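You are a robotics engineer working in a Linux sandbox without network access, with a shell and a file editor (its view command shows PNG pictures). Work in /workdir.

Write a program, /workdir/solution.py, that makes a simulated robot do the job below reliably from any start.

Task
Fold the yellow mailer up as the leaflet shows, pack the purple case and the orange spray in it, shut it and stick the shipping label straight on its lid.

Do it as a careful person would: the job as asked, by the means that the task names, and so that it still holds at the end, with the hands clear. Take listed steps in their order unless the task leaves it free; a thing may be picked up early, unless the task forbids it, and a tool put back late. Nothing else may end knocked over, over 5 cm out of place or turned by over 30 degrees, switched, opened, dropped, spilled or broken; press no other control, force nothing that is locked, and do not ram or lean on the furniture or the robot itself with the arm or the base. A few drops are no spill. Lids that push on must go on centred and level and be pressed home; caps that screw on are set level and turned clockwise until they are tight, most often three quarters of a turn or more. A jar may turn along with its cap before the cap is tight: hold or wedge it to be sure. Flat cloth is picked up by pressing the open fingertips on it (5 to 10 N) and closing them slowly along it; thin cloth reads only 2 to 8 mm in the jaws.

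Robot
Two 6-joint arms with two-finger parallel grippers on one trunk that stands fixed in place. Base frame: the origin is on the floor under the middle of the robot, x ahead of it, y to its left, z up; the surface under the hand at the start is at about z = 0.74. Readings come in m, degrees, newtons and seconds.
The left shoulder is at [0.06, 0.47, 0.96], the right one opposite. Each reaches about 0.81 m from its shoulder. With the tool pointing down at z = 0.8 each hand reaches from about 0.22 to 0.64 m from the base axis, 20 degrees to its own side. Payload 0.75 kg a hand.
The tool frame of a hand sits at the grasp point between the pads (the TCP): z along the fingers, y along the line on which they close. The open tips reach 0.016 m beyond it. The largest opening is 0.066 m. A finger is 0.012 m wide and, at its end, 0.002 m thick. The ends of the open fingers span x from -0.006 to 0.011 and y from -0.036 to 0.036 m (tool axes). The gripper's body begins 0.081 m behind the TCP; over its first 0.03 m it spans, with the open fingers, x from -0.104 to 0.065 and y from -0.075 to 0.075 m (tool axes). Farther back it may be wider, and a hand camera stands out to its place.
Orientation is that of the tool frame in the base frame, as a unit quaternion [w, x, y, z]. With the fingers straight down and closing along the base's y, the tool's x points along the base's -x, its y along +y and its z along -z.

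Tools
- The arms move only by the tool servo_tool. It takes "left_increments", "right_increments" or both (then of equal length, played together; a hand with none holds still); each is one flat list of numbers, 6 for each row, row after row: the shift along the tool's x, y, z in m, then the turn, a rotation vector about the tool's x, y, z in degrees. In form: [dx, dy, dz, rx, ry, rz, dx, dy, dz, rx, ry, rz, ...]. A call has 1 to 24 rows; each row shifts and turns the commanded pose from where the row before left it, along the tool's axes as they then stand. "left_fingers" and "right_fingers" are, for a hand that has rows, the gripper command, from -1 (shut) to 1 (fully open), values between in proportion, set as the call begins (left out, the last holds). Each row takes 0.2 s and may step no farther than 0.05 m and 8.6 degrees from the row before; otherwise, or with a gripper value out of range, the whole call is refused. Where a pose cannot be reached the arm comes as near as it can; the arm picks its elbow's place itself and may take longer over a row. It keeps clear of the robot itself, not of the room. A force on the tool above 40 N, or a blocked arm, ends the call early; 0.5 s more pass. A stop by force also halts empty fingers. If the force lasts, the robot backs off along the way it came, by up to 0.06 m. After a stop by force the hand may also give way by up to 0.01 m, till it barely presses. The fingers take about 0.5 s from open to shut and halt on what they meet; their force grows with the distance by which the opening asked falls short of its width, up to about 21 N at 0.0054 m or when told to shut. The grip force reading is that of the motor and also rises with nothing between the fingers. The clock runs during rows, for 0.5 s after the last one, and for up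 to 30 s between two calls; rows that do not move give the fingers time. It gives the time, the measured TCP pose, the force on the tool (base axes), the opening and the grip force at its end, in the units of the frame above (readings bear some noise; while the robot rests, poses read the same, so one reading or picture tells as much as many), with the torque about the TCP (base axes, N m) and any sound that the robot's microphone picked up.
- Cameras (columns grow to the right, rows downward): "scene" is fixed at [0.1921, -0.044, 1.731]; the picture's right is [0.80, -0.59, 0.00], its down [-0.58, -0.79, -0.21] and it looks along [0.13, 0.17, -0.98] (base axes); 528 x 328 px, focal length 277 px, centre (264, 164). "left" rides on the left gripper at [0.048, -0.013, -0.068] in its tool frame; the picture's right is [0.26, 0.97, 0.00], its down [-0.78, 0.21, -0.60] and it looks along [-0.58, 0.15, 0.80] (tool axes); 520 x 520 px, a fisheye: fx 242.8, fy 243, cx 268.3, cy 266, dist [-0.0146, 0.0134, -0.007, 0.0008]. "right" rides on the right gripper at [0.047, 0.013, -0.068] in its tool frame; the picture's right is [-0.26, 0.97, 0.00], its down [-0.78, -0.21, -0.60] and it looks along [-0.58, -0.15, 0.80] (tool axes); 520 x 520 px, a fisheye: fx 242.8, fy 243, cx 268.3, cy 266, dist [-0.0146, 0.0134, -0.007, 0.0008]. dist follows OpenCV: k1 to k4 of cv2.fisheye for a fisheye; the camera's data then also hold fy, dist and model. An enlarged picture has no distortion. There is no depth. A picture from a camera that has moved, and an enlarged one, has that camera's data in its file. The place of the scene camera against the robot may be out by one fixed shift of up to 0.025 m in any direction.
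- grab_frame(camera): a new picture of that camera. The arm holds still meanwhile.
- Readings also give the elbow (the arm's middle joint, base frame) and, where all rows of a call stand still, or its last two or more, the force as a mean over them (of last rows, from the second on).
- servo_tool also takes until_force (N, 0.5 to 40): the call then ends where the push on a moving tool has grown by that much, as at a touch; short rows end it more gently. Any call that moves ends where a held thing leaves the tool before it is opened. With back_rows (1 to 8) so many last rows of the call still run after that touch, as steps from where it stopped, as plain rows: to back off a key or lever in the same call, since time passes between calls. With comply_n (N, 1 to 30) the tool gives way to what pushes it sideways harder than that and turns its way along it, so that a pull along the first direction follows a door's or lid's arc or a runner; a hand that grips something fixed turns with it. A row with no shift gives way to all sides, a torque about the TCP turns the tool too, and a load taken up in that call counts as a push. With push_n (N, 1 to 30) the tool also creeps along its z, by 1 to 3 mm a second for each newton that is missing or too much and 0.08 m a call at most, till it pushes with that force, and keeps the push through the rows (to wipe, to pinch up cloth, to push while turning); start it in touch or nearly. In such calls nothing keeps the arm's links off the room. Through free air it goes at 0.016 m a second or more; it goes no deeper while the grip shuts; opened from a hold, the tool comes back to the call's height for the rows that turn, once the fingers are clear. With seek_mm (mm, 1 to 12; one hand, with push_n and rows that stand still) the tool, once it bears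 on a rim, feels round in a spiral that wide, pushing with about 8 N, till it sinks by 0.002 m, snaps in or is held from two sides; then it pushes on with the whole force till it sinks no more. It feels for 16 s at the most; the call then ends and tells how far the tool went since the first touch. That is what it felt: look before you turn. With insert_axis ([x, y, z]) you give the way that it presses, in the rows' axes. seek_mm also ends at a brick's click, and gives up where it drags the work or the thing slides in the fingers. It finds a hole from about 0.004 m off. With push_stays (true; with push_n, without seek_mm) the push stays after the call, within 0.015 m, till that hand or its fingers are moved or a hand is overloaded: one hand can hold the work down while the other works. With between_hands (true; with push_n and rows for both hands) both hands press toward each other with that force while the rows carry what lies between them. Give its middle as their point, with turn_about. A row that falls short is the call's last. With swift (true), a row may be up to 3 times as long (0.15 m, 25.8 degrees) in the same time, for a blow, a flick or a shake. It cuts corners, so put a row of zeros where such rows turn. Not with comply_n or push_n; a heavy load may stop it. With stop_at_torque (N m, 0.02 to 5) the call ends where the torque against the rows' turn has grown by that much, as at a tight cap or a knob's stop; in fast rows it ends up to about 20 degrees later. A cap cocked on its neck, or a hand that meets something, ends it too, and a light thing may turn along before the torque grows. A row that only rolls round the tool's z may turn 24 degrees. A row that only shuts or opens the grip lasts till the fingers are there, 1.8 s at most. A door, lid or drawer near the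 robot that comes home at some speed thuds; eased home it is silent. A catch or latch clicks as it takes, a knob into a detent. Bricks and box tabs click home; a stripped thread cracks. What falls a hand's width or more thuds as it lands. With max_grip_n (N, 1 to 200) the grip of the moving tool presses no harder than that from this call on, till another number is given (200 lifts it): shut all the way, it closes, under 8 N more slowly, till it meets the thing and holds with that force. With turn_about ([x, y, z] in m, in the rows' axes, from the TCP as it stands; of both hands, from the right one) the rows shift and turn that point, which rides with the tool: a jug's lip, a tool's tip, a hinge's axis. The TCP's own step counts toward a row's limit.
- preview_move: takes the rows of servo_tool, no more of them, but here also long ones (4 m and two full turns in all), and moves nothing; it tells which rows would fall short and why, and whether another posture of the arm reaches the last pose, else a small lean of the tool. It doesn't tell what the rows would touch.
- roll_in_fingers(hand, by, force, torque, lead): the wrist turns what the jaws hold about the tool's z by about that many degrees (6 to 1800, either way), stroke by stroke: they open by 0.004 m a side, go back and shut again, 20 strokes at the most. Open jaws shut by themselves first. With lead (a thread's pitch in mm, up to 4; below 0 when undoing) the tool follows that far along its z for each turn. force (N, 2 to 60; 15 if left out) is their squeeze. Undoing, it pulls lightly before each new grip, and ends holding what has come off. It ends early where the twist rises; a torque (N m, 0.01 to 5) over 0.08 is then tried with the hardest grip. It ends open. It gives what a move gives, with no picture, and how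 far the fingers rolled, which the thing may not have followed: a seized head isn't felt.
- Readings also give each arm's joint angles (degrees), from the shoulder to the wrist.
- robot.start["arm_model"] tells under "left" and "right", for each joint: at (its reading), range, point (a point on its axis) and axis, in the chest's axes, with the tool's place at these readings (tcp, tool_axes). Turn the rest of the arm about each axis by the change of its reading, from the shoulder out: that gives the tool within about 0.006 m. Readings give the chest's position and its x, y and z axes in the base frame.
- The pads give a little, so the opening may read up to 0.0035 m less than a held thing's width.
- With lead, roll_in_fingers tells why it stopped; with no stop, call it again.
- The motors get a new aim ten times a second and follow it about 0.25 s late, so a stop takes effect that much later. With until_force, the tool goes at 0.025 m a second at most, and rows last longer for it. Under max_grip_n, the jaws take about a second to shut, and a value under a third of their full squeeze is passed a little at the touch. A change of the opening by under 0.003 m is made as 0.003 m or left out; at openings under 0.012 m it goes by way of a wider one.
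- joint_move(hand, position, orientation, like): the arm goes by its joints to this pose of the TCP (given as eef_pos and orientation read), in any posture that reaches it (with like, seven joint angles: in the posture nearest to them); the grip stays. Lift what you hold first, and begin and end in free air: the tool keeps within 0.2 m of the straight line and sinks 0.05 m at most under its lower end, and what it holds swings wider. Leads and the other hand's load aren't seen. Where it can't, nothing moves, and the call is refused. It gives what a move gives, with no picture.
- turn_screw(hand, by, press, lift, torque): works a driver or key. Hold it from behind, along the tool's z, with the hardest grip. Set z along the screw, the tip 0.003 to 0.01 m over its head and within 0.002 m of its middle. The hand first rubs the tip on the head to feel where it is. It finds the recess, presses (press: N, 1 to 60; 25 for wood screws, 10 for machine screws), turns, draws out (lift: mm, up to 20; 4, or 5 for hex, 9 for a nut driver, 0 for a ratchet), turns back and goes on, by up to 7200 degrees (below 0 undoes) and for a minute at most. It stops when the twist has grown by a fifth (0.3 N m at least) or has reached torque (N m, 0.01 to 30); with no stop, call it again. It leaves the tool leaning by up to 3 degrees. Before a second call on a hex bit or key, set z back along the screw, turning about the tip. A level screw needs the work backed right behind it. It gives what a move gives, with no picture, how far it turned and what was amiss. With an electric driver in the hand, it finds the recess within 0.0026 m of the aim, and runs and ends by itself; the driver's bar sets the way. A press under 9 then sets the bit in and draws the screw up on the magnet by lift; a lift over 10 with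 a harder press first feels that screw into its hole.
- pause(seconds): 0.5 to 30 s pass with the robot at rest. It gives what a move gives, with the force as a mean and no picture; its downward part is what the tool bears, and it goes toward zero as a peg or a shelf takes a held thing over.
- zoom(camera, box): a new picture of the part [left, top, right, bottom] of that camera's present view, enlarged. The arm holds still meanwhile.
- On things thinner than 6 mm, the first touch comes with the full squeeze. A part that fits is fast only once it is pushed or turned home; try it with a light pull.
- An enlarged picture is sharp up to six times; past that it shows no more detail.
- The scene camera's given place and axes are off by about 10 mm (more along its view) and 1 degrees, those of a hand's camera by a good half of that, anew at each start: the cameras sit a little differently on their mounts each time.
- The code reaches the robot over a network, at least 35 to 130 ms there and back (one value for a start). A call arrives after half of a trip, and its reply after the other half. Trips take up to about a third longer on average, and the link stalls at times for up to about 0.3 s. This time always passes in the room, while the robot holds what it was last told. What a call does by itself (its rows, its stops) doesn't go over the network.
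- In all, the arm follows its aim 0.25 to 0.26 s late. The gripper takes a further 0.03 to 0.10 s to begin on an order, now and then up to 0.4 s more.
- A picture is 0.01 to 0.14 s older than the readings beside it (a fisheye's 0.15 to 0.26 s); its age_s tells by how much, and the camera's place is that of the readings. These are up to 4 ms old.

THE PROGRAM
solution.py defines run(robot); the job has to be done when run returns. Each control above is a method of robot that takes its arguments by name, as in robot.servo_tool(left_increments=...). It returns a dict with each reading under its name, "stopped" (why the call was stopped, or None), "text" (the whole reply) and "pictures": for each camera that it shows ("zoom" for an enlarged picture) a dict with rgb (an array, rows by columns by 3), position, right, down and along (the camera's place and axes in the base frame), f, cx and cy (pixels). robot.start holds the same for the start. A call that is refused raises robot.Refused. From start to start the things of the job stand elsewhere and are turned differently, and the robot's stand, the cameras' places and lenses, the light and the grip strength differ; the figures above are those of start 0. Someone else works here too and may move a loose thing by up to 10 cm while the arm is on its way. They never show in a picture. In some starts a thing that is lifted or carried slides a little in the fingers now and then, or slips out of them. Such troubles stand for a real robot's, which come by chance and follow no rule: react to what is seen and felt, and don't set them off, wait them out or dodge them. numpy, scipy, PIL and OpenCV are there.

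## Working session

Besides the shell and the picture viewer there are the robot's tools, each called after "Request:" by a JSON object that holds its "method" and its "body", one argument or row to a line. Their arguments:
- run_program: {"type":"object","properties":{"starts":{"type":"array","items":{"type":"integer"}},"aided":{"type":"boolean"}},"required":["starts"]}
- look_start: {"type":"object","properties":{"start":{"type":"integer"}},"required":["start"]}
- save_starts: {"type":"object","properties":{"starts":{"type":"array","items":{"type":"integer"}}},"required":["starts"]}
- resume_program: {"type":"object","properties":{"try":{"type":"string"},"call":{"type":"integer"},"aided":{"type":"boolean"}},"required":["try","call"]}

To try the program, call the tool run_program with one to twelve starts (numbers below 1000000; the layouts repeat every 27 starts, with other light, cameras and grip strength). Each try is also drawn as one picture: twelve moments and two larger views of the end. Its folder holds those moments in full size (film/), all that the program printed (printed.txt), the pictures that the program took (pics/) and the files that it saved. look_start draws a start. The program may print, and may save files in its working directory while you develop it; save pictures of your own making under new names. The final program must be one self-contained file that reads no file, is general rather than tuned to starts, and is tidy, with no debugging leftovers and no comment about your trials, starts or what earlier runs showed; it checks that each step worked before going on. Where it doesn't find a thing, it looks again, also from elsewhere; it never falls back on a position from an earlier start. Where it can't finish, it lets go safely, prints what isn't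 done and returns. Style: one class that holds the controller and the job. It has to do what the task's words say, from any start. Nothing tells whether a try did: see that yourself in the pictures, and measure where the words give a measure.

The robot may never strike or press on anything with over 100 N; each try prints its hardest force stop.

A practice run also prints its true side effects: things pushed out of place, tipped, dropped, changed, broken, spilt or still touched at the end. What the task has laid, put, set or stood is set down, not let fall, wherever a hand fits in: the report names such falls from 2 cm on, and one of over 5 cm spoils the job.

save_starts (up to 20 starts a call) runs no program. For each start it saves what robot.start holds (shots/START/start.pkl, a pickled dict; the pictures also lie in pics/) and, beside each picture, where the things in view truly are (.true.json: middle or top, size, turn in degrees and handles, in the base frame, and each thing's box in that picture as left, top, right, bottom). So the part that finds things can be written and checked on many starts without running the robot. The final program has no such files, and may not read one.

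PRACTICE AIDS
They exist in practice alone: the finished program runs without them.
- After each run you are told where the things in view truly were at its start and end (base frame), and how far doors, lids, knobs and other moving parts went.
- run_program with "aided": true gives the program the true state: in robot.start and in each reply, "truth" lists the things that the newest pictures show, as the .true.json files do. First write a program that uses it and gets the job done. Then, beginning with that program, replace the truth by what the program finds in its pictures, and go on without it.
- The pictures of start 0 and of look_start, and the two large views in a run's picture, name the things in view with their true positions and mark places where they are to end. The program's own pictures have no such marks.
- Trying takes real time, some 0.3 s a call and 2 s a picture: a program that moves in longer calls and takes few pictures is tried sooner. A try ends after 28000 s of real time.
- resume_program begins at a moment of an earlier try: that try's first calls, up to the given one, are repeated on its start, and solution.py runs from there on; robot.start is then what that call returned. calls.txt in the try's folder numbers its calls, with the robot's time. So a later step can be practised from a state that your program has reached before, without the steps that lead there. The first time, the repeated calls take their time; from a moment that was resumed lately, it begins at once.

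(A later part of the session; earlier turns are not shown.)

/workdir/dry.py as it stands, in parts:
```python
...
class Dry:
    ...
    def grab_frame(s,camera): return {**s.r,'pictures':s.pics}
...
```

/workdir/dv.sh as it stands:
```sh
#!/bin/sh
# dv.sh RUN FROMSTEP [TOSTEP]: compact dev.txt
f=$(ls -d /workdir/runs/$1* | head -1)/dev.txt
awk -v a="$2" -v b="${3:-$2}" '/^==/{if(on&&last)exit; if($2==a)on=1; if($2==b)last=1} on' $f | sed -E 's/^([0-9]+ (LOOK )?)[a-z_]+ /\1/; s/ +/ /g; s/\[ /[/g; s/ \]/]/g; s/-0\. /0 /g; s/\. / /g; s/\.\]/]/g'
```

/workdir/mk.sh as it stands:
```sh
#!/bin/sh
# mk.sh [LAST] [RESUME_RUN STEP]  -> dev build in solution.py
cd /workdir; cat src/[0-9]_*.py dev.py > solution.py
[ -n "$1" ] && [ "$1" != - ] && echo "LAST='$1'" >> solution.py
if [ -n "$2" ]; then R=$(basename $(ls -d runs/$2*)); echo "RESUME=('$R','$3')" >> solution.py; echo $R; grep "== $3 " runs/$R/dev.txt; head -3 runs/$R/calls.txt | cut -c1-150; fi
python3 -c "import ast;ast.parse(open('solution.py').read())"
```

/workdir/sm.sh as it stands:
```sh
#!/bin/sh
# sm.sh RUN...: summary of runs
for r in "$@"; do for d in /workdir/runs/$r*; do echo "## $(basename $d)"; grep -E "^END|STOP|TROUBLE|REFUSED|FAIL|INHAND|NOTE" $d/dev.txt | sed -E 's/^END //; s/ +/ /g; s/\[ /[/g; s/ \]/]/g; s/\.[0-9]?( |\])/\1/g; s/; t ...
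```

```bash
cd /workdir && cat src/1_head.py dev.py
```

```text
"""Fold the yellow mailer, pack the purple case and the orange spray, shut it and label it.

Lengths are in millimetres and angles in degrees. The mailer's frame has its origin on the mat
under the middle of the mailer's floor, x toward the lid and y to the left. A pose is the point
between the fingertips together with the tool's axes.
"""
import re
from contextlib import suppress
from itertools import groupby, product

import cv2
import numpy as np
from scipy.ndimage import map_coordinates
from scipy.optimize import brentq
from scipy.spatial import cKDTree
from scipy.spatial.transform import Rotation

LEFT, RIGHT, SCENE = 1, -1, 0
HANDS = (LEFT, RIGHT)
NAME = {LEFT: "left", RIGHT: "right", SCENE: "scene"}

MAT = 748.0          # height of the packing mat
FEEDER = 823.0       # height of the label on its feeder
FOLDED_IN = 79.0     # a wing that is seen beyond this angle has stayed folded in
PEEL_TURN = 2.0      # by how much peeling turns the label in the fingers
FORK = 46.0          # the opening at which one fingertip bears on the lid and one on the tuck flap
CURL = 50, 55, 45    # the folds to which a side flap springs back once it has been bent over
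TIP = 17.0           # from the TCP to the fingertips
WRIST = 199.7        # from the wrist to the TCP
PINCH = np.array([-30, -8, 0])   # where the label is pinched, from its middle
LOWEST = np.array([-173, -102, 28, -173, 6, -170])
HIGHEST = np.array([173, 68, 154, 173, 124, 170])
LEVEL = np.array([[0, 0, 1], [0, 1, 0], [-1, 0, 0.0]])

# A joint trails its command by: friction, friction that grows with the load, an offset, sag under
# the load and a drifting rest. First guesses for each joint, and how far they may be out.
TRAIL = np.array([[.18, 0, 0, 0, 0], [1.05, .08, -1.12, -.16, 0], [.49, .03, -.31, -.03, 0],
                  [.19, .16, 0, -.47, 0], [.26, 0, 0, -.3, 0], [.28, 0, 0, 0, 0]])
TRAIL_SPREAD = np.array([[.05, 0, .03, 0, .1], [.15, .03, .15, .04, .1], [.1, .06, .12, .1, .1],
                         [.08, .1, .08, .2, .1], [.08, .1, .08, .2, .1], [.1, 0, .08, 0, .1]])
TRAIL_NOISE = np.array([.13, .15, .18, .4, .2, .4])

# Varied poses from which each hand looks at the mat: x, y, height, heading, dip and roll.
SURVEY = {LEFT: [(290, 270, 190, -120, 30, -100), (430, 280, 140, -140, 30, -70), (420, 140, 170, 90, 70, -70),
                 (270, 210, 200, -30, 50, 30), (280, 150, 130, -10, 50, 20), (440, 130, 130, 80, 80, -30),
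                 (460, 350, 200, -90, 30, 80), (450, 240, 150, -50, 30, 100)],
          RIGHT: [(320, 10, 200, -10, 80, 0), (280, 10, 210, 10, 50, -90), (350, -20, 190, 150, 80, -60),
                  (450, -100, 170, 130, 30, 0), (330, -20, 210, 150, 40, 90), (540, -20, 140, 60, 40, -90),
                  (320, -10, 130, 70, 30, 10), (310, -130, 210, 90, 30, 80)]}

# From where an item is looked for, one after the other: camera, place in the mailer's frame and heading.
LOOKOUTS = [(LEFT, (40, 260, 190), 0), (SCENE, (60, 200, 0), 0), (LEFT, (120, 330, 190), -20),
            (LEFT, (-60, 330, 190), 0), (LEFT, (-20, 110, 220), -90), (LEFT, (-20, -40, 220), -70)]


def sin(angle):
    return np.sin(np.radians(angle))


def cos(angle):
    return np.cos(np.radians(angle))


def bearing(y, x):
    return np.degrees(np.arctan2(y, x))


def wrap(angle, period=360):
    return (angle + period / 2) % period - period / 2


def blend(x, knots, *tables):
    """The value at x of each table that is given at the knots."""
    return [np.interp(x, knots, table) for table in tables]


def rx(angle):
    c, s = cos(angle), sin(angle)
    return np.array([[1, 0, 0], [0, c, -s], [0, s, c]])


def ry(angle):
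    c, s = cos(angle), sin(angle)
    return np.array([[c, 0, s], [0, 1, 0], [-s, 0, c]])


def rz(angle):
    c, s = cos(angle), sin(angle)
    return np.array([[c, -s, 0], [s, c, 0], [0, 0, 1]])


def turn(vector):
    return Rotation.from_rotvec(np.radians(vector)).as_matrix()


def turn_of(matrix):
    return np.degrees(Rotation.from_matrix(matrix).as_rotvec())


def aim(heading, dip, roll=0):
    """Tool axes with the fingers toward a heading and dipped; unrolled, the jaws are level."""
    return rz(heading) @ ry(dip) @ rx(roll) @ LEVEL


def upright(heading, to_x=0, to_y=0):
    """Tool axes with the fingers down, leaning by some degrees toward x and y."""
    return turn([to_y, -to_x, 0]) @ aim(heading, 90)


def along(fingers, jaws):
    """Tool axes from the direction of the fingers and the line on which they close."""
    z = np.asarray(fingers, float) / np.linalg.norm(fingers)
    x = np.cross(jaws, z)
    x /= np.linalg.norm(x)
    return np.c_[x, np.cross(z, x), z]


def cut_blank():
    """Panels of the blank: parent, a point on the crease, the crease's axis and the outline."""
    def mirrored(half):
        return np.array(half + [(x, -y) for x, y in half[::-1]], float)

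    front = [(-111.4, .1), (-112.8, 5.2), (-116.7, 9.2), (-122.1, 10.8), (-122.2, 85.3), (-59, 85.3)]
    tuck = [(237, 72.7), (271.9, 72.7), (280.3, 71), (287.5, 66.2), (292.2, 59.1), (293.9, 50.7)]
    ear = np.array([(62.1, 85), (119.9, 85), (118.1, 115.2), (103.8, 140), (66, 140), (62.1, 135.6)])
    wing = np.array([(124.8, 77), (125.9, 85.9), (129.8, 94.6), (136.4, 103.7), (146.7, 113.7),
                     (160.9, 124), (173, 131.1), (211.3, 131.2), (230.6, 77)])
    outer = mirrored([(88, 60.7), (152.3, 60.7)])[:, ::-1]
    top = mirrored([(151, 56.4), (158, 56.2)])[:, ::-1]
    inner = mirrored([(158, 56.2), (219.3, 53.4), (219.3, 43.5), (222.2, 40.5), (222.2, 21.5),
                      (219.3, 18.5)])[:, ::-1]
    panels = {"floor": (None, (0, 0, 0), (0, 0, 0), mirrored([(-59, 88), (59, 88)])),
              "front": ("floor", (-59, 0, 0), (0, 1, 0), mirrored(front)),
              "back": ("floor", (59, 0, 0), (0, -1, 0), mirrored([(59, 85.3), (122.9, 85.3)])),
              "lid": ("back", (122, 0, 0), (0, -1, 0), mirrored([(122, 77.8), (237.7, 77.8)])),
              "tuck": ("lid", (237, 0, 0), (0, -1, 0), mirrored(tuck))}
    for side in HANDS:
        for name, parent, y, outline in (
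                ("front ear", "front", 85, ear * [-1, 1]), ("back ear", "back", 85, ear),
                ("wing", "lid", 77, wing), ("outer", "floor", 88, outer),
                ("top", (side, "outer"), 151, top), ("inner", (side, "top"), 158, inner)):
            panels[side, name] = (parent, (0, side * y, 0), (side, 0, 0), outline * [1, side])
    return panels


def trace_edges(panels):
    """Points along both faces' edges: where, the edge's direction and the panel's number."""
    points, tangents, owners, strips = [], [], [], []
    for number, (*_, outline) in enumerate(panels.values()):
        rims = []
        for a, b in zip(outline, np.roll(outline, -1, 0)):
            count = int(np.linalg.norm(b - a) / 3) + 1
            rim = len(points) + 2 * np.arange(count)
            for share in (np.arange(count) + .5) / count:
                points += [(*(a + (b - a) * share), face) for face in (1.5, -1.5)]
            tangents += [(*(b - a) / np.linalg.norm(b - a), 0)] * 2 * count
            owners += [number] * 2 * count
            strips.append(np.r_[rim, rim[::-1] + 1])
            rims.append(rim)
        strips += [np.concatenate(rims), np.concatenate(rims) + 1]
    return np.array(points), np.array(tangents), np.array(owners), strips


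PANELS = cut_blank()
CREASES = list(PANELS)[1:]
POINTS, TANGENTS, OWNERS, STRIPS = trace_edges(PANELS)

# What is estimated from the pictures: the mailer's place (x, y, turn), the angle of each crease,
# each arm's errors (joint zeros, camera mount, base) and the scene camera's error.
PLACE = np.arange(3)
FOLD = {name: 3 + number for number, name in enumerate(CREASES)}
RIG = {LEFT: np.arange(19, 37), RIGHT: np.arange(37, 55), SCENE: np.arange(55, 61)}
ARM_SPREAD = [2] * 6 + [6] * 3 + [.7] * 3 + [4] * 3 + [.7] * 3
SPREAD = np.array([100, 100, 5] + [.2] * len(CREASES) + ARM_SPREAD * 2 + [20] * 3 + [1.2] * 3)
COARSE, FINE = (24, 16, 16, 10, 10, 6, 4), (2.5, 1.5, 1, .8, .8)   # how far an edge may be off, pass by pass


class MailerJob:
    """The controller of both arms, what it sees, and the steps of the job."""

    def __init__(self, robot):
        self.robot = robot
        self.reading = dict(robot.start)
        self.clicks = 0
        self.overview = self.blank = self.mat_end = None
        self.locked = set()   # the side walls that have clicked home
        self.rest = {}        # for a hand that carries something: the pose in which to let go of it
        self.belief = np.zeros(len(SPREAD))
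        self.doubt = np.diag(SPREAD ** 2.0)
        self.views = []
        self.command = {side: self.joints(side) for side in HANDS}
        self.anchored = dict.fromkeys(HANDS, False)
        self.goal = dict(self.command)
        self.jaws = {side: self.opening(side) for side in HANDS}
        self.busy = LEFT                          # the hand that moved last
        self.way = {side: [] for side in HANDS}   # openings and joints since a hand last set out through free air
        self.slack = {side: np.zeros(6) for side in HANDS}
        self.trail = {side: TRAIL.copy() for side in HANDS}
        self.trail_doubt = {side: np.array([np.diag(s ** 2) for s in TRAIL_SPREAD]) for side in HANDS}


# ======== dev harness (not part of the final program)
import pickle, os, time, re, inspect
np.set_printoptions(precision=1,suppress=True,linewidth=200)
SHORT={'front':'F','back':'B','lid':'lid','tuck':'tuck'}; TRUE={'front wall':'front','back wall':'back','lid':'lid','tuck flap':'tuck'}
for _s in HANDS:
    for _k,_v,_t in(('front ear','fe','front ear'),('back ear','be','back ear'),('wing','w','lid wing'),('outer','o','outer wall'),('top','t','wall top'),('inner','i','inner wall')):
        SHORT[_s,_k]=NAME[_s][0].upper()+_v; TRUE[NAME[_s]+' '+_t]=(_s,_k)
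class Dev(MailerJob):
    def __init__(s,robot):
        super().__init__(robot); s.n=0; s.log=[]; s.things={t['name']:t for t in robot.start.get('truth',[])}; s.off=None; s.live={}; s.out=open('dev.txt','w'); s.stage=''
        s.faults=[[*x.split(':')[:2],int(x.split(':')[2])] for x in globals().get('FAULTS',{}).get(int(os.getcwd().split('start')[-1]),'').split()]
    def say(s,*a): print(*a,file=s.out,flush=True)
    def call(s,control,**kw):
        try: r=super().call(control,**kw)
        except RuntimeError as e: s.say(s.n,'REFUSED',control,e); raise
        s.n+=1; s.live={t['name']:t for t in r.get('truth',[])}; s.things.update(s.live)
        if control in('grab_frame','zoom'): s.seen={**getattr(s,'seen',{}),**s.live}
        else: s.seen={}
        s.log.append(dict(n=s.n,stage=s.stage,control=control,r={k:v for k,v in r.items() if k!='pictures'},goal=dict(s.goal),command=dict(s.command)))
        for l in r['text'].split('\n'):
            if 'heard' in l: s.say(s.n,'HEARD',l[-60:])
        if r.get('stopped') or 'out of reach' in r['text']: s.say(s.n,'STOP',r['stopped'],*[l for l in r['text'].split('\n') if 'out of reach' in l])
        return r
    def truth(s,T):
        return {TRUE[n[14:]]:t['now'] for n,t in T.items() if n[14:] in TRUE}
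    def tplace(s):
        t=s.things.get('yellow mailer')
        return None if t is None else np.array([*np.array(t['centre'][:2])*1e3,wrap(t['yaw']+90,180)])
    def play(s,tracks,opening=None,free=False):
        super().play(tracks,opening,free); s.report(tracks,free)
    def grip(s,h,o): super().grip(h,o); s.report([h],False)
    def report(s,tracks,free):
        o=f'{s.n} {s.stage}'
        for h in tracks:
            o+=f' {NAME[h][0]}{s.in_mailer(s.pose(h)[0]).round().astype(int)} e{(s.pose(h)[0]-s.aimed(h)[0]).round().astype(int)}{"f" if free else ""} F{np.round(s.reading[NAME[h]+"_ft_force"]).astype(int)} op{s.opening(h):.1f}'
        fd=s.live.get('label feeder')
        if fd:
            v=np.array([*np.array(fd['centre'][:2])*1e3,fd['yaw']])
            if abs(v-getattr(s,'fd',v)).max()>.8: o+=f' NOTE FEEDER{v-s.fd}'
            if not hasattr(s,'fd') or abs(v-s.fd).max()>.8: s.fd=v
        A=s.truth(s.live); old=getattr(s,'shown',{}); ch={k:v for k,v in A.items() if abs(v-old.get(k,0))>1.5}; s.shown={**old,**ch}
        if s.off is not None: o+=f' M{s.tplace()+s.off-s.place}'+(f' tilt{s.things["yellow mailer"]["tilt"]}' if s.things["yellow mailer"]["tilt"] else '')
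        s.say(re.sub(r'\[ +','[',re.sub(' +',' ',o)),*[f'{SHORT[k]}={v:.0f}' for k,v in ch.items()],)
        stack=[f.function for f in inspect.stack(0)]
        for f in s.faults:
            if f[0]==s.stage and f[1] in stack and 'let_go' not in stack:
                f[2]-=1
                if f[2]==0: raise RuntimeError('INJECTED '+f[1])
    def learn_trail(s,h,t):
        q=s.joints(h); s.log[-1].setdefault('trail',[]).append((h,s.trail_terms(h,q),s.command[h]-q,q-s.goal[h])); super().learn_trail(h,t)
    def find_label(s,*a):
        f=super().find_label(*a); t=s.things.get('shipping label'); s.say(s.n,'LABEL',f,t and (np.array(t['centre'])*1e3,t['yaw']+90,t['tilt'])); return f
    def item(s,name,f,base):
        t=s.things.get(name); s.say(s.n,'ITEM',name[7:],*(f and (f[0].round(),round(f[1])) or ['none']),'true',*(t and ((np.array(t['centre'])*1e3).round(),t['yaw']+90,t['tilt']) or [])); return f
    def find_case(s,*a): return s.item('purple case',super().find_case(*a),a[3])
    def find_spray(s,*a): return s.item('orange spray',super().find_spray(*a),a[3])
    def rock_side(s,h):
        n=s.n; super().rock_side(h); s.say(s.n,'NOTE rocks',s.n-n-1)
    def label_in_hand(s):
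        f=super().label_in_hand(); s.say(s.n,'INHAND',f); return f
    def photograph(s,camera,points=None):
        v=super().photograph(camera,points); s.log[-1]['view']={k:x for k,x in v.items() if k not in('hsv','yellow','green')}; s.log[-1]['belief']=s.belief.copy(); return v
    def update(s,loose,still=False):
        s.log and s.log[-1].update(prior=(s.belief.copy(),s.doubt.copy(),dict(loose),still,len(s.views)))
        t=time.process_time(); ok=super().update(loose,still); A=s.truth(getattr(s,'seen',{})); P=s.tplace()
        s.log and s.log[-1].update(post=s.belief.copy(),true=(P,A))
        if still and P is not None: s.off=s.place-P
        s.say(s.n,'LOOK',s.stage,f'{s.agreement(s.belief):.2f}' if ok else 'FAIL',f'{time.process_time()-t:.1f}s',s.place,*(['err',s.place-P-(0 if still else s.off)] if P is not None else []),
              *[f'{SHORT[k]}={s.fold(k):.0f}'+(f'/{A[k]:.0f}' if k in A else '') for k in CREASES if k in loose or abs(s.fold(k)-A.get(k,s.fold(k)))>4])
        return ok
    def steps(s):
        steps=super().steps(); names=[f.__name__ for f in steps]; R=globals().get('RESUME'); first=0
        if R:
            d=pickle.load(open(f'/workdir/runs/{R[0]}/snap_{R[1]}.pkl','rb')); s.__dict__.update(d); first=names.index(R[1])
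        last=names.index(globals().get('LAST') or names[-1])
        def wrapped(f):
            def g():
                s.stage=f.__name__; pickle.dump({k:v for k,v in s.__dict__.items() if k not in('robot','log','out','faults')},open(f'snap_{s.stage}.pkl','wb')); s.say('==',s.stage,'from call',s.n)
                try: f()
                except RuntimeError as e: s.say('TROUBLE',s.n,e); raise
                finally: s.say('END',s.stage,s.n,f"t{s.reading['clock']:.0f}",s.tplace(),*[f'{SHORT[k]}={v:.0f}' for k,v in s.truth(s.things).items() if abs(v-getattr(s,'ended',{}).get(k,0))>2.5]); s.ended=s.truth(s.things)
            g.__name__=f.__name__; return g
        return [wrapped(f) for f in steps[first:last+1]]
def run(robot):
    j=Dev(robot)
    try: j.work()
    finally: pickle.dump(j.log,open('log.pkl','wb'))
```

```bash
cd /workdir && cat src/2_arm.py; ls runs | tail -12; ls runs/100*5402* ; cat runs/100*5402*/printed.txt
```

```text
    # ------------------------------------------------------------------ kinematics

    @staticmethod
    def links(side, q):
        """Shoulder, elbow and wrist, the six joint axes and the tool's axes at these joints."""
        shoulder = np.array([60, side * 470, 960.0])
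        upper = rz(q[0]) @ ry(q[1])
        fore = upper @ ry(q[2] - 90)
        rolled = fore @ rx(q[3])
        axes = rolled @ ry(q[4]) @ rx(q[5]) @ LEVEL
        elbow = shoulder + upper @ [60, 0, 300]
        hinges = np.array([[0, 0, 1], upper[:, 1], upper[:, 1], fore[:, 0], rolled[:, 1], axes[:, 2]])
        return shoulder, elbow, elbow + 300 * fore[:, 0], hinges, axes

    def forward(self, side, q):
        """TCP and tool axes as the robot reckons them."""
        _, _, wrist, _, axes = self.links(side, q)
        return wrist + WRIST * axes[:, 2], axes

    @staticmethod
    def inverse(side, tcp, axes):
        """Joints for a TCP as the robot reckons it, the wrist always bent the same way."""
        x, y, z = tcp - WRIST * axes[:, 2] - [60, side * 470, 960]
        upper, crook = np.hypot(60, 300), bearing(60, 300)
        span = min(np.linalg.norm([x, y, z]), upper + 299.99)
        lift = np.degrees(np.arccos((upper ** 2 + span ** 2 - 300 ** 2) / (2 * upper * span)))
        bend = np.degrees(np.arccos((span ** 2 - upper ** 2 - 300 ** 2) / (2 * upper * 300)))
        waist, shoulder, elbow = bearing(y, x), bearing(np.hypot(x, y), z) - lift - crook, bend + crook
        m = (rz(waist) @ ry(shoulder + elbow - 90)).T @ axes @ LEVEL.T
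        return np.array([waist, shoulder, elbow, bearing(m[1, 0], -m[2, 0]),
                         bearing(np.hypot(m[1, 0], m[2, 0]), m[0, 0]), bearing(m[0, 1], m[0, 2])])

    def joints(self, side):
        """The arm's present joints, taken from the finely resolved pose reading."""
        w, x, y, z = self.reading[NAME[side] + "_orientation"]
        tcp = 1000 * np.array(self.reading[NAME[side] + "_eef_pos"])
        return self.inverse(side, tcp, Rotation.from_quat([x, y, z, w]).as_matrix())

    def true_pose(self, side, q, errors=None):
        """Where the fingertips truly are at these joint readings."""
        errors = self.belief[RIG[side]] if errors is None else errors
        shoulder, _, wrist, _, axes = self.links(side, q + errors[:6])
        base = turn(errors[15:])
        return shoulder + errors[12:15] + base @ (wrist + (WRIST + TIP) * axes[:, 2] - shoulder), base @ axes

    def joints_for(self, side, tip, axes, roll=0.0):
        """Joint readings for a true pose, the last one counted on from near `roll`.

        Where the arm would have to stretch, stoop or fold too far, the hand leans about its fingertips.
        """
        def leaned(angle):
            tool = turn(angle * hinge / np.linalg.norm(hinge)) @ axes
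            return self.inverse(side, tip - TIP * tool[:, 2], tool) - errors[:6]

        def excess(q):
            return max(q[1] - HIGHEST[1], LOWEST[2] - q[2], q[2] - HIGHEST[2]) + .01

        errors = self.belief[RIG[side]]
        shoulder, base = np.array([60, side * 470, 960]), turn(errors[15:])
        tip, axes = shoulder + base.T @ (tip - errors[12:15] - shoulder), base.T @ axes
        hinge = np.cross(shoulder + [0, 0, 150] - tip, axes[:, 2])
        q = leaned(0)
        most = 20 if q[2] < 90 else -20
        if excess(q) > 0 > excess(leaned(most)):
            q = leaned(brentq(lambda angle: excess(leaned(angle)), 0, most))
        q[5] = roll + wrap(q[5] - roll)
        if (q < LOWEST)[:5].any() or (q > HIGHEST)[:5].any():
            raise RuntimeError(f"the {NAME[side]} arm cannot take that posture")
        return q

    def pose(self, side):
        return self.true_pose(side, self.joints(side))

    def aimed(self, side):
        return self.true_pose(side, self.goal[side])

    def lag(self, side):
        """How far something keeps the fingertips from their goal."""
        return np.linalg.norm(self.pose(side)[0] - self.aimed(side)[0])

    def opening(self, side):
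        return 1000 * self.reading[NAME[side] + "_opening"]

    def holds_card(self, side):
        return 1 < self.opening(side) < 6

    def holds_wall(self, side):
        return self.jaws[side] == 0 and 5 < self.opening(side) < 13

    # ------------------------------------------------------------------ soft joints

    def trail_terms(self, side, q):
        """For each joint, the terms of which its trail is made up."""
        shoulder, elbow, wrist, hinges, axes = self.links(side, q)
        pivots = np.array([shoulder, shoulder, elbow, wrist, wrist, wrist])
        load = -np.array([0, 6.5, 3.6, 0, 0, 0])
        for mass, centre, carried in ((.8, shoulder + .68 * (elbow - shoulder), 2),
                                      (.73, elbow + .62 * (wrist - elbow), 3),
                                      (.95, wrist + axes @ [-13, 0, 105], 6)):
            torque = (hinges * np.cross(centre - pivots, [0, 0, -.00981 * mass])).sum(1)
            load[:carried] += torque[:carried]
        slack = self.slack[side]
        bearing_load = np.where([0, 1, 1, 0, 0, 0], load, abs(load))
        return np.c_[slack, slack * bearing_load, np.ones(6), load, np.ones(6)]

    def lead(self, side, q):
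        """How far the command must lead for the joints to come to rest at q."""
        return (self.trail_terms(side, q) * self.trail[side]).sum(1)

    def learn_trail(self, side, travelled):
        """Refine the lead from where the arm came to rest in free air."""
        q = self.joints(side)
        kept = np.exp(-travelled / 25)
        fade = np.array([1, 1, 1, 1, kept])
        for joint, terms in enumerate(self.trail_terms(side, q)):
            weights, doubt = self.trail[side][joint], self.trail_doubt[side][joint]
            weights *= fade
            doubt *= np.outer(fade, fade)
            doubt[4, 4] += (1 - kept ** 2) * .15 ** 2 + .03 ** 2
            if abs(self.slack[side][joint]) == 1:
                gain = doubt @ terms / (terms @ doubt @ terms + TRAIL_NOISE[joint] ** 2)
                weights += gain * np.clip(self.command[side][joint] - q[joint] - terms @ weights, -.8, .8)
                doubt -= np.outer(gain, terms @ doubt)

    # ------------------------------------------------------------------ motion

    def call(self, control, **arguments):
        try:
            reply = getattr(self.robot, control)(**arguments)
        except self.robot.Refused as refusal:
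            raise RuntimeError(f"{control} was refused: {refusal}") from refusal
        self.reading.update(reply)
        self.clicks += sum(line.count("click") for line in reply["text"].splitlines() if "heard" in line)
        return reply

    def wait(self, seconds):
        self.call("pause", seconds=seconds)

    def anchor(self, side, presumed):
        """Command an arm to stay where it is, so that its commanded pose is known exactly.

        Close to other things the robot refuses that; a presumed command then serves until the next free move.
        """
        q, self.slack[side] = self.joints(side), np.zeros(6)
        self.command[side], self.anchored[side] = presumed, False
        tcp, axes = self.forward(side, q + self.lead(side, q))
        with suppress(RuntimeError):
            self.call("joint_move", hand=NAME[side], position=(tcp / 1000).tolist(),
                      orientation=np.roll(Rotation.from_matrix(axes).as_quat(), 1).tolist(),
                      like=list(self.reading[NAME[side] + "_joint angles"]))
            self.command[side], self.anchored[side] = q + self.lead(side, q), True

    def row(self, side, start, end):
        """The servo row that leads from one set of joints to another."""
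        (p, a), (r, b) = self.forward(side, start), self.forward(side, end)
        return np.r_[a.T @ (r - p) / 1000, turn_of(a.T @ b)]

    def batch(self, queue):
        """As many joint commands as go into one call: its increments, and the command that each row serves."""
        rows, origin, last = {side: [] for side in queue[0]}, [], self.command
        for number, commands in enumerate(queue):
            whole = np.array([self.row(side, last[side], q) for side, q in commands.items()])
            parts = 1 + int((np.linalg.norm(whole.reshape(-1, 2, 3), axis=2) / [.046, 8.2]).max())
            if len(origin) + parts > 24:
                break
            for side, q in commands.items():
                stations = np.linspace(last[side], q, parts + 1)
                rows[side] += [self.row(side, a, b) for a, b in zip(stations, stations[1:])]
            origin, last = origin + [number] * parts, commands
        return {NAME[side] + "_increments": np.round(part, 8).ravel().tolist() for side, part in rows.items()}, origin

    def send(self, queue, openings):
        """Play joint commands as servo rows, going on where only the grip's watch ends a call."""
        self.jaws.update(openings)
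        fingers = {NAME[side] + "_fingers": width / 33 - 1 for side, width in openings.items()}
        restarts = 0
        while queue:
            trailing = {side: self.joints(side) - self.command[side] for side in HANDS}
            increments, origin = self.batch(queue)
            reply = self.call("servo_tool", **increments, **fingers)
            stop, row = reply["stopped"], re.search(r"row (\d+)", reply["stopped"] or "")
            done = origin[min(int(row[1]), len(origin)) - 1] if row else origin[-1] + 1
            self.command.update(queue[done - 1] if done else {})
            queue = queue[done:]
            if stop or "out of reach" in reply["text"]:
                queue = [{**self.command, **commands} for commands in queue]
                for side in HANDS:
                    self.anchor(side, self.command[side] + trailing[side])
                restarts += 1
                if not stop or "left the tool" not in stop or restarts > 3:
                    raise RuntimeError(stop or "a pose was out of reach")

    def play(self, tracks, opening=None, free=False):
        """Run the arms along joint tracks, each command leading by what the joint trails.

        A move that ends in free air is eased out, so that no joint swings past its goal and sticks there.
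        """
        start, queue = dict(self.goal), []
        openings = {} if opening is None else dict.fromkeys(tracks, opening)
        for side, track in tracks.items():
            way = [(openings.get(side, self.jaws[side]), q) for q in [start[side]] + track]
            self.way[side], self.busy = way if free else self.way[side] + way, side
            if free:
                before = ([start[side]] + track)[-2]
                track[-1:] = [before + (track[-1] - before) * share for share in (.55, .85, 1)]
        for number in range(max(map(len, tracks.values()))):
            queue.append({})
            for side, track in tracks.items():
                before = np.clip(self.goal[side], LOWEST, HIGHEST)
                self.goal[side] = track[min(number, len(track) - 1)]
                q = np.clip(self.goal[side], LOWEST, HIGHEST)
                self.slack[side] = np.clip(self.slack[side] + (q - before) / .15, -1, 1)
                queue[-1][side] = q + self.lead(side, q)
        self.send(queue, openings)
        for side in tracks if free else ():
            if self.anchored[side]:
                self.learn_trail(side, abs(self.goal[side] - start[side]).max())
            else:
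                self.anchor(side, self.command[side])

    def line(self, side, poses, step, swivel=6):
        """Joint track along straight lines through the poses."""
        (tip, axes), track = self.aimed(side), [self.goal[side]]
        for end, end_axes in poses:
            swing = turn_of(axes.T @ end_axes)
            count = int(max(np.linalg.norm(end - tip) / step, np.linalg.norm(swing) / swivel) - 1e-6) + 1
            for share in np.arange(1, count + 1) / count:
                track.append(self.joints_for(side, tip + (end - tip) * share, axes @ turn(swing * share), track[-1][5]))
            tip, axes = end, end_axes
        if abs(np.diff(track, axis=0)).max() > 45:
            raise RuntimeError(f"the {NAME[side]} wrist cannot follow that line")
        return track[1:]

    def move(self, side, *poses, opening=None, step=25, swivel=6, free=False):
        """Straight moves of one hand; `free` says that it ends without load."""
        self.play({side: self.line(side, poses, step, swivel)}, opening, free)

    def move_both(self, left, right, step=25, swivel=6, free=False):
        self.play({side: self.line(side, poses, step, swivel) for side, poses in zip(HANDS, (left, right))}, free=free)

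    def travel(self, side, pose, opening=None, roll=0.0):
        """A move by the joints through free air, for changes of posture."""
        start, end = np.clip(self.goal[side], LOWEST, HIGHEST), self.joints_for(side, *pose, roll)
        way = np.linspace(start, np.clip(end, LOWEST, HIGHEST), 11)
        rows = np.array([self.row(side, a, b) for a, b in zip(way, way[1:])])
        count = 1 + int(max(10 * np.linalg.norm(rows[:, :3], axis=1).max() / .03,
                            10 * np.linalg.norm(rows[:, 3:], axis=1).max() / 7.5, abs(end - start).max() / 10))
        self.play({side: list(np.linspace(start, end, count + 1)[1:])}, opening, free=True)
        self.way[side] = []

    def grip(self, side, opening):
        self.send([{side: self.command[side]}], {side: opening})

    def retrace(self, side):
        """Take a hand back along the way it came, with the jaws as they were."""
        gaps = [abs(np.clip(q, LOWEST, HIGHEST) - self.joints(side)).max() for _, q in self.way[side]]
        for opening, stretch in groupby(self.way[side][np.argmin(gaps or [0])::-1], key=lambda entry: entry[0]):
            self.grip(side, opening)
            self.play({side: [q for _, q in stretch]})

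    def back_off(self, side, distance, rise=0):
        """Withdraw along the fingers, then upward."""
        tip, axes = self.aimed(side)
        tip = tip - distance * axes[:, 2]
        self.move(side, (tip, axes), (tip + [0, 0, rise], axes), free=True)
        self.way[side] = []

099_start62
099_start75
099_start78
100_start5400
100_start5401
100_start5402
100_start5403
100_start5404
100_start5405
100_start5406
100_start5407
100_start5408
calls.txt
film
film.png
pics
printed.txt
solution.py
Trouble in 'close left side': the left inner wall does not go down.
Trouble in 'close left side': the left inner wall does not go down.
Trouble in 'close left side': the left inner wall does not go down.
Not done: close left side, fold right ears, close right side, set tray, pack case, pack spray, fold tuck, fold left wing, fold right wing, shut lid, stick label
```

```bash
cd /workdir && sh mk.sh close_left_side && grep -n "" runs/100_start5402/calls.txt | sed -n '268,330p' | cut -c1-170 | awk 'NR%1==0' | head -50
```

```text
268:268 528.8 s servo_tool
269:269 531.6 s servo_tool
270:270 532.8 s servo_tool
271:271 534.4 s servo_tool
272:272 535.1 s servo_tool
273:273 537.2 s servo_tool
274:274 540.0 s servo_tool
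275:275 541.8 s servo_tool
276:276 541.9 s zoom
277:277 542.0 s grab_frame
278:278 542.1 s grab_frame
279:279 558.3 s servo_tool
280:280 560.3 s servo_tool
281:281 564.3 s servo_tool
282:282 566.1 s servo_tool
283:283 568.7 s servo_tool
284:284 570.1 s servo_tool
285:285 570.9 s servo_tool
286:286 571.7 s servo_tool
287:287 573.0 s servo_tool
288:288 574.6 s servo_tool
289:289 576.0 s servo_tool
290:290 578.2 s servo_tool
291:291 580.0 s servo_tool
292:292 581.2 s servo_tool
293:293 582.6 s servo_tool
294:294 583.4 s servo_tool
295:295 584.4 s servo_tool
296:296 585.4 s servo_tool
297:297 586.2 s servo_tool
298:298 587.2 s servo_tool
299:299 588.3 s servo_tool
300:300 589.1 s servo_tool
301:301 590.1 s servo_tool
302:302 591.1 s servo_tool
303:303 591.9 s servo_tool
304:304 593.9 s servo_tool
305:305 594.9 s servo_tool
306:306 595.9 s servo_tool
307:307 596.9 s servo_tool
308:308 597.9 s servo_tool
309:309 598.9 s servo_tool
310:310 603.7 s servo_tool
311:311 604.7 s servo_tool
312:312 606.7 s servo_tool
313:313 607.5 s servo_tool
314:314 610.5 s servo_tool
315:315 611.6 s servo_tool
316:316 613.2 s servo_tool
317:317 614.2 s servo_tool
```

Request:
{"method": "run_program", "body": {
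  "starts": [5402],
  "aided": true
}}

```text
start 5402: the program ran to its end; ended at 539 s after 273 calls; force stops 0; side effects: order box left side is still touched; order box left inner is still touched; picture: runs/101_start5402/film.png
truly, at the start (base frame, m): yellow mailer middle [0.3, 0.076, 0.749], turned -90.0 degrees; purple case middle [0.307, 0.372, 0.759], turned -17.0 degrees; yellow mailer inside top [0.304, 0.076, 0.751], turned -90.0 degrees; orange spray middle [0.541, 0.451, 0.765], turned -10.0 degrees; shipping label middle [0.41, -0.236, 0.823], turned -90.0 degrees; yellow mailer right back ear middle [0.389, -0.035, 0.749], turned to 0.0 degrees (shut 90.0, open 0.0); yellow mailer right outer wall middle [0.3, -0.044, 0.749], turned to 0.0 degrees (shut 90.0, open 0.0); yellow mailer right wall top middle [0.3, -0.079, 0.749], turned to -0.0 degrees (shut 90.0, open 0.0); yellow mailer right inner wall middle [0.3, -0.113, 0.749], turned to -0.0 degrees (shut 90.0, open 0.0); yellow mailer back wall middle [0.391, 0.076, 0.749], turned to -0.0 degrees (shut 90.0, open 0.0); packing board middle [0.392, 0.076, 0.744], turned -90.0 degrees; yellow mailer right lid wing middle [0.48, -0.024, 0.749], turned to 0.0 degrees (shut 90.0, open 0.0); yellow mailer right front ear middle [0.211, -0.035, 0.749], turned to -0.0 degrees (shut 90.0, open 0.0); yellow mailer lid middle [0.479, 0.076, 0.749], turned to 0.0 degrees (shut 90.0, open 0.0); yellow mailer front wall middle [0.21, 0.076, 0.749], turned to 0.0 degrees (shut 90.0, open 0.0); label feeder middle [0.453, -0.236, 0.785], turned -90.0 degrees
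truly, at the end (base frame, m): yellow mailer middle [0.382, 0.071, 0.75], turned -94.0 degrees; purple case middle [0.308, 0.372, 0.759], turned -17.0 degrees; yellow mailer inside top [0.386, 0.071, 0.752], turned -94.0 degrees; orange spray middle [0.542, 0.451, 0.765], turned -10.0 degrees; shipping label middle [0.411, -0.236, 0.823], turned -90.0 degrees; yellow mailer left inner wall middle [0.388, 0.153, 0.783], turned to 100.5 degrees (shut 90.0, open 0.0); yellow mailer left outer wall middle [0.388, 0.159, 0.781], turned to 89.7 degrees (shut 90.0, open 0.0); yellow mailer left front ear middle [0.355, 0.158, 0.78], turned to 89.5 degrees (shut 90.0, open 0.0); yellow mailer left wall top middle [0.388, 0.156, 0.813], turned to 79.8 degrees (shut 90.0, open 0.0); yellow mailer left back ear middle [0.42, 0.154, 0.779], turned to 89.5 degrees (shut 90.0, open 0.0); packing board middle [0.393, 0.076, 0.744], turned -90.0 degrees; yellow mailer front wall middle [0.323, 0.075, 0.781], turned to 89.1 degrees (shut 90.0, open 0.0); yellow mailer back wall middle [0.441, 0.067, 0.782], turned to 91.2 degrees (shut 90.0, open 0.0); yellow mailer right lid wing middle [0.459, -0.034, 0.866], turned to -1.2 degrees (shut 90.0, open 0.0); yellow mailer left lid wing middle [0.472, 0.166, 0.865], turned to 0.0 degrees (shut 90.0, open 0.0); yellow mailer right wall top middle [0.372, -0.084, 0.751], turned to 0.7 degrees (shut 90.0, open 0.0)
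truly, parts that move: yellow mailer right back ear turns from 90 (shut) to 0 (open) degrees: 0 at the start, -22.6 to 4.1 on the way, -0.5 at the end; yellow mailer right outer wall turns from 90 (shut) to 0 (open) degrees: 0 at the start, -0.1 to 1.3 on the way, -0.1 at the end; yellow mailer right wall top turns from 90 (shut) to 0 (open) degrees: -0 at the start, -0 to 0.8 on the way, 0.7 at the end; yellow mailer right inner wall turns from 90 (shut) to 0 (open) degrees: -0 at the start, -0 to -0 on the way, -0 at the end; yellow mailer back wall turns from 90 (shut) to 0 (open) degrees: -0 at the start, -0 to 145.9 on the way, 91.2 at the end; yellow mailer right lid wing turns from 90 (shut) to 0 (open) degrees: 0 at the start, -1.3 to 0 on the way, -1.2 at the end; yellow mailer right front ear turns from 90 (shut) to 0 (open) degrees: -0 at the start, -72 to 0.4 on the way, -11.1 at the end; yellow mailer lid turns from 90 (shut) to 0 (open) degrees: 0 at the start, -53.7 to 9.9 on the way, -27 at the end
The mailer is folded, packed, shut and labelled.
```

```bash
cd /workdir && sh sm.sh 101; sh dv.sh 101 crease_left_side close_left_side; sed -n '225,268p' runs/100_start5402/calls.txt | tr '\n' ';'; ls runs/100_start5402/pics | tr '\n' ' ' | cut -c1-3000
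```

```text
## 101_start5402
calibrate 55 t98 [300 76 0];clear_room 63 t110 [300 76 0];crease_walls 97 t184 [339 80 -4] B=43 F=39;square_up 108 t206 [376 79 -1] B=39;raise_front 136 t265 [379 75 -2] Rfe=-41 F=96 Lfe=-41;raise_back 160 t318 [379 75 -2] Rbe=-10 B=86 Lbe=-10;lean_lid 180 t354 [378 73 -4] Rbe=-4 B=81 lid=-27;fold_left_ears 214 t449 [378 73 -3] F=91 Lfe=83 Lbe=83;crease_left_side 232 t479 [380 72 -4] Rfe=-11 Lo=24;258 STOP stopped in row 1 (left hand): the held thing left the tool;270 NOTE rocks 2;close_left_side 273 t539 [382 71 -4] Rbe=-0 B=91 Lo=90 Lfe=90 Li=100 Lt=80 Lbe=90;

== crease_left_side from call 214
215 l[-13 140 20] e[-1 2 -2]f F[-2 2 4] op29.8 M[0.5 -0.2 0.3]
216 l[-12 138 7] e[0 0 7] F[-16 12 22] op30.1 M[0.5 -0.2 0.3]
217 r[-40 -177 99] e[0 1 1]f F[8 8 -6] op49.8 M[1.5 -2.2 -0.7]
220 LOOK 0.87 0.5s [386.3 70.3 -3.7] err [0.1 -0.2 0.3]
221 r[-58 -114 38] e[0 -1 0]f F[-8 -6 7] op65.8 M[0.9 0.2 -0.3] Rfe=-39
222 r[-56 -114 38] e[1 -1 1] F[-3 -5 4] op1.8 M[0.9 -0.8 -0.3] Rfe=-1 F=92
223 r[-55 -7 183] e[3 -2 -2] F[-8 -18 0] op1.8 M[2.9 32.2 -0.3] tilt51 Lt=2 Lo=51 Lfe=88
225 r[-58 -67 135] e[0 2 1] F[10 16 -7] op1.9 M[0.9 11.2 -1.3] tilt30 Lo=30 Lfe=84 F=90
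226 l[-14 248 102] e[-2 1 0] F[1 -2 -6] op29.8 M[0.9 9.2 -0.3] tilt30
227 r[-58 -112 41] e[0 2 3] F[2 4 5] op1.9 M[0.9 1.2 -0.3] tilt1 Lo=24
228 r[-57 -114 37] e[0 0 -1] F[3 3 4] op29.8 M[0.9 1.2 -0.3] Rfe=-11
229 r[-29 -148 112] e[1 -1 0]f F[1 -1 -7] op29.8 M[0.9 1.2 -0.3]
232 LOOK 0.91 0.9s [387.2 71.2 -4.2] err [0 -0.4 -0.2] F=92/91 B=79 Lo=24/24 Rfe=-11/-11
END crease_left_side 232 t479 [380 72 -4] Rfe=-11 Lo=24
== close_left_side from call 232
233 r[-12 -57 24] e[0 1 0]f F[-8 -10 5] op15.9 M[0 0.4 0.2] B=79
234 r[-10 -55 5] e[2 3 8] F[-7 -10 9] op15.9 M[1 1.4 0.2]
235 l[-7 246 76] e[0 1 1]f F[-6 0 3] op0.0 M[2 2.4 0.2]
236 l[-6 210 34] e[2 1 -1]f F[-7 1 5] op0.0 M[2 2.4 0.2]
237 l[-8 85 108] e[0 1 0] F[-9 7 0] op0.0 M[2 2.4 0.2] Li=6 Lt=7 Lo=90 Lfe=90 Lbe=90
238 l[-7 66 98] e[0 4 0] F[-8 11 1] op0.0 M[2 3.4 0.2] Li=13 Lt=26 Lbe=91
239 l[-8 69 99] e[-1 -1 3] F[10 -8 -2] op16.1 M[2 3.4 0.2] Li=12 Lt=30
240 l[-8 76 96] e[0 -2 4] F[10 -8 0] op32.1 M[2 3.4 0.2]
241 l[-8 83 94] e[-1 -2 4] F[9 -7 -2] op48.1 M[2 3.4 0.2]
242 l[-8 70 72] e[-1 -6 11] F[0 -1 16] op47.9 M[2 3.4 0.2] Lt=61 Lbe=96
243 r[-11 -67 92] e[1 0 0] F[-2 -1 -7] op15.9 M[2 3.4 0.2] Lt=69
244 r[74 -112 82] e[0 -1 -1] F[-13 -8 2] op59.5 M[3 3.4 1.2] Lt=72 Lo=88
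245 r[65 -110 38] e[-1 1 -1]f F[4 1 4] op59.5 M[3 3.4 1.2]
246 r[65 -111 36] e[-1 0 -2] F[4 2 2] op1.8 M[1 5.4 -0.8] Rbe=2 Lbe=97
247 r[59 -110 36] e[0 0 -1] F[12 8 -8] op1.8 M[1 5.4 -0.8] Lt=74 Lbe=90
248 r[59 -110 37] e[0 0 -1] F[12 8 -7] op1.8 M[0 5.4 -0.8]
249 l[-9 74 57] e[-1 -1 2] F[-7 6 4] op48.1 M[1 5.4 -0.8] Lt=83
250 l[-8 72 53] e[-1 -1 2] F[-9 8 3] op48.1 M[1 5.4 -0.8] Lt=88 Lo=90
251 l[-8 71 49] e[0 1 2] F[-8 10 3] op48.3 M[1 5.4 -0.8] Lt=95 Li=10
252 l[-7 71 46] e[1 1 3] F[-9 11 5] op48.3 M[1 5.4 -0.8] Lt=99
253 l[-7 70 43] e[1 2 4] F[-8 12 5] op48.4 M[1 4.4 -0.8] Li=13
254 l[-6 70 39] e[2 2 4] F[-8 12 6] op48.6 M[1 4.4 -0.8] Li=19
255 l[-6 70 34] e[2 1 3] F[0 4 6] op46.6 M[1 3.4 -0.8] Li=26
256 r[60 -112 37] e[2 -2 0] F[12 6 -8] op1.9 M[1 3.4 -0.8]
257 l[-8 71 26] e[0 -2 3] F[-7 7 4] op49.0 M[1 3.4 -0.8] Li=34
258 STOP stopped in row 1 (left hand): the held thing left the tool; the commanded pose is now the measured one
261 l[-7 75 25] e[0 2 2] F[-6 8 5] op32.1 M[3 1.4 0.2] Li=50
262 l[-8 73 25] e[-1 0 2] F[0 2 5] op36.0 M[2 1.4 0.2] tilt1 Li=46
263 l[-8 76 21] e[-1 -3 3] F[-7 9 4] op35.5 M[2 2.4 0.2] tilt1 Li=50
264 l[-8 78 21] e[0 -1 3] F[-7 9 5] op24.4 M[3 0.4 0.2] Li=62 Rbe=4
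265 l[-8 78 21] e[0 -1 3] F[-7 10 5] op23.6 M[3 0.4 0.2] Li=65 Lt=96
266 l[-7 78 21] e[0 -4 7] F[-9 10 8] op23.6 M[3 0.4 0.2]
267 l[-7 78 21] e[0 -4 7] F[-9 12 8] op23.4 M[3 0.4 0.2]
268 l[-5 82 21] e[3 4 9] F[3 1 11] op10.6 M[5 -1.6 0.2] tilt1 Li=110 Lt=69
269 HEARD heard: click, click
269 l[-4 84 20] e[3 0 8] F[-11 15 12] op9.2 M[5 -2.6 0.2] tilt1 Li=100 Lt=80
270 l[-6 85 20] e[1 0 1] F[10 -9 -3] op8.4 M[3 -0.6 0.2] tilt1
270 NOTE rocks 2
271 r[58 -112 40] e[1 -1 3] F[4 3 -4] op29.8 M[3 -0.6 0.2] Rbe=-0
272 r[56 -127 90] e[0 -1 0]f F[3 2 -7] op29.8 M[3 -0.6 0.2] B=91
273 r[2 -158 118] e[1 -1 0]f F[11 7 -5] op29.8 M[2 -0.6 0.2]
END close_left_side 273 t539 [382 71 -4] Rbe=-0 B=91 Lo=90 Lfe=90 Li=100 Lt=80 Lbe=90
225 466.0 s servo_tool;226 468.0 s servo_tool;227 469.8 s servo_tool;228 470.8 s servo_tool;229 472.8 s servo_tool;230 472.8 s zoom;231 473.0 s grab_frame;232 473.1 s grab_frame;233 476.3 s servo_tool;234 478.1 s servo_tool;235 481.5 s servo_tool;236 483.1 s servo_tool;237 487.2 s servo_tool;238 488.6 s servo_tool;239 489.9 s servo_tool;240 491.2 s servo_tool;241 492.6 s servo_tool;242 494.1 s servo_tool;243 495.6 s servo_tool;244 497.9 s servo_tool;245 499.6 s servo_tool;246 500.8 s servo_tool;247 502.2 s servo_tool;248 503.0 s servo_tool;249 504.0 s servo_tool;250 505.0 s servo_tool;251 505.9 s servo_tool;252 506.9 s servo_tool;253 507.9 s servo_tool;254 508.7 s servo_tool;255 509.7 s servo_tool;256 510.7 s servo_tool;257 511.5 s servo_tool;258 513.5 s servo_tool;259 514.5 s servo_tool;260 515.6 s servo_tool;261 516.4 s servo_tool;262 517.4 s servo_tool;263 518.4 s servo_tool;264 523.8 s servo_tool;265 525.0 s servo_tool;266 526.0 s servo_tool;267 528.0 s servo_tool;268 528.8 s servo_tool;000_left.json 000_left.png 000_right.json 000_right.png 000_scene.json 000_scene.png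 004_right.json 004_right.png 008_right.json 008_right.png 012_right.json 012_right.png 016_right.json 016_right.png 019_right.json 019_right.png 023_right.json 023_right.png 027_right.json 027_right.png 031_right.json 031_right.png 036_left.json 036_left.png 039_left.json 039_left.png 043_left.json 043_left.png 048_left.json 048_left.png 052_left.json 052_left.png 056_left.json 056_left.png 060_left.json 060_left.png 064_left.json 064_left.png 070_zoom.json 070_zoom.png 073_left.json 073_left.png 075_left.json 075_left.png 077_zoom.json 077_zoom.png 078_left.json 078_left.png 079_right.json 079_right.png 089_zoom.json 089_zoom.png 090_left.json 090_left.png 091_right.json 091_right.png 112_zoom.json 112_zoom.png 113_left.json 113_left.png 114_right.json 114_right.png 120_zoom.json 120_zoom.png 121_left.json 121_left.png 122_right.json 122_right.png 133_zoom.json 133_zoom.png 134_left.json 134_left.png 135_right.json 135_right.png 142_zoom.json 142_zoom.png 143_left.json 143_left.png 144_right.json 144_right.png 164_zoom.json 164_zoom.png 165_left.json 165_left.png 166_right.json 166_right.png 173_zoom.json 173_zoom.png 174_left.json 174_left.png 175_right.json 175_right.png 192_zoom.json 192_zoom.png 193_left.json 193_left.png 194_right.json 194_right.png 214_zoom.json 214_zoom.png 215_left.json 215_left.png 216_right.json 216_right.png 219_zoom.json 219_zoom.png 220_left.json 220_left.png 221_right.json 221_right.png 236_zoom.json 236_zoom.png 237_left.json 237_left.png 238_right.json 238_right.png 252_zoom.json 252_zoom.png 253_left.json 253_left.png 254_right.json 254_right.png 258_zoom.json 258_zoom.png 259_left.json 259_left.png 260_right.json 260_right.png 271_zoom.json 271_zoom.png 272_left.json 272_left.png 273_right.json 273_right.png 319_zoom.json 319_zoom.png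 320_left.json 320_left.png 321_right.json 321_right.png 367_zoom.json 367_zoom.png 368_left.json 368_left.png 369_right.json 369_right.png 
```

```bash
cd /workdir && cat > tmp/probe.py <<'E'
import numpy as np
def run(robot):
    s=robot.start
    for k in s:
        if k not in('pictures','truth','text','arm_model'): print(k,s[k])
    for cam in('scene','left','right'):
        r=robot.grab_frame(camera=cam)
        if cam=='scene':
            for t in r['truth']:
                if 'mailer' in t['name']: print(t['name'],t.get('now'),t['centre'],t.get('yaw'),t.get('tilt'))
E
cp tmp/probe.py solution.py
```

```text
(no output)
```

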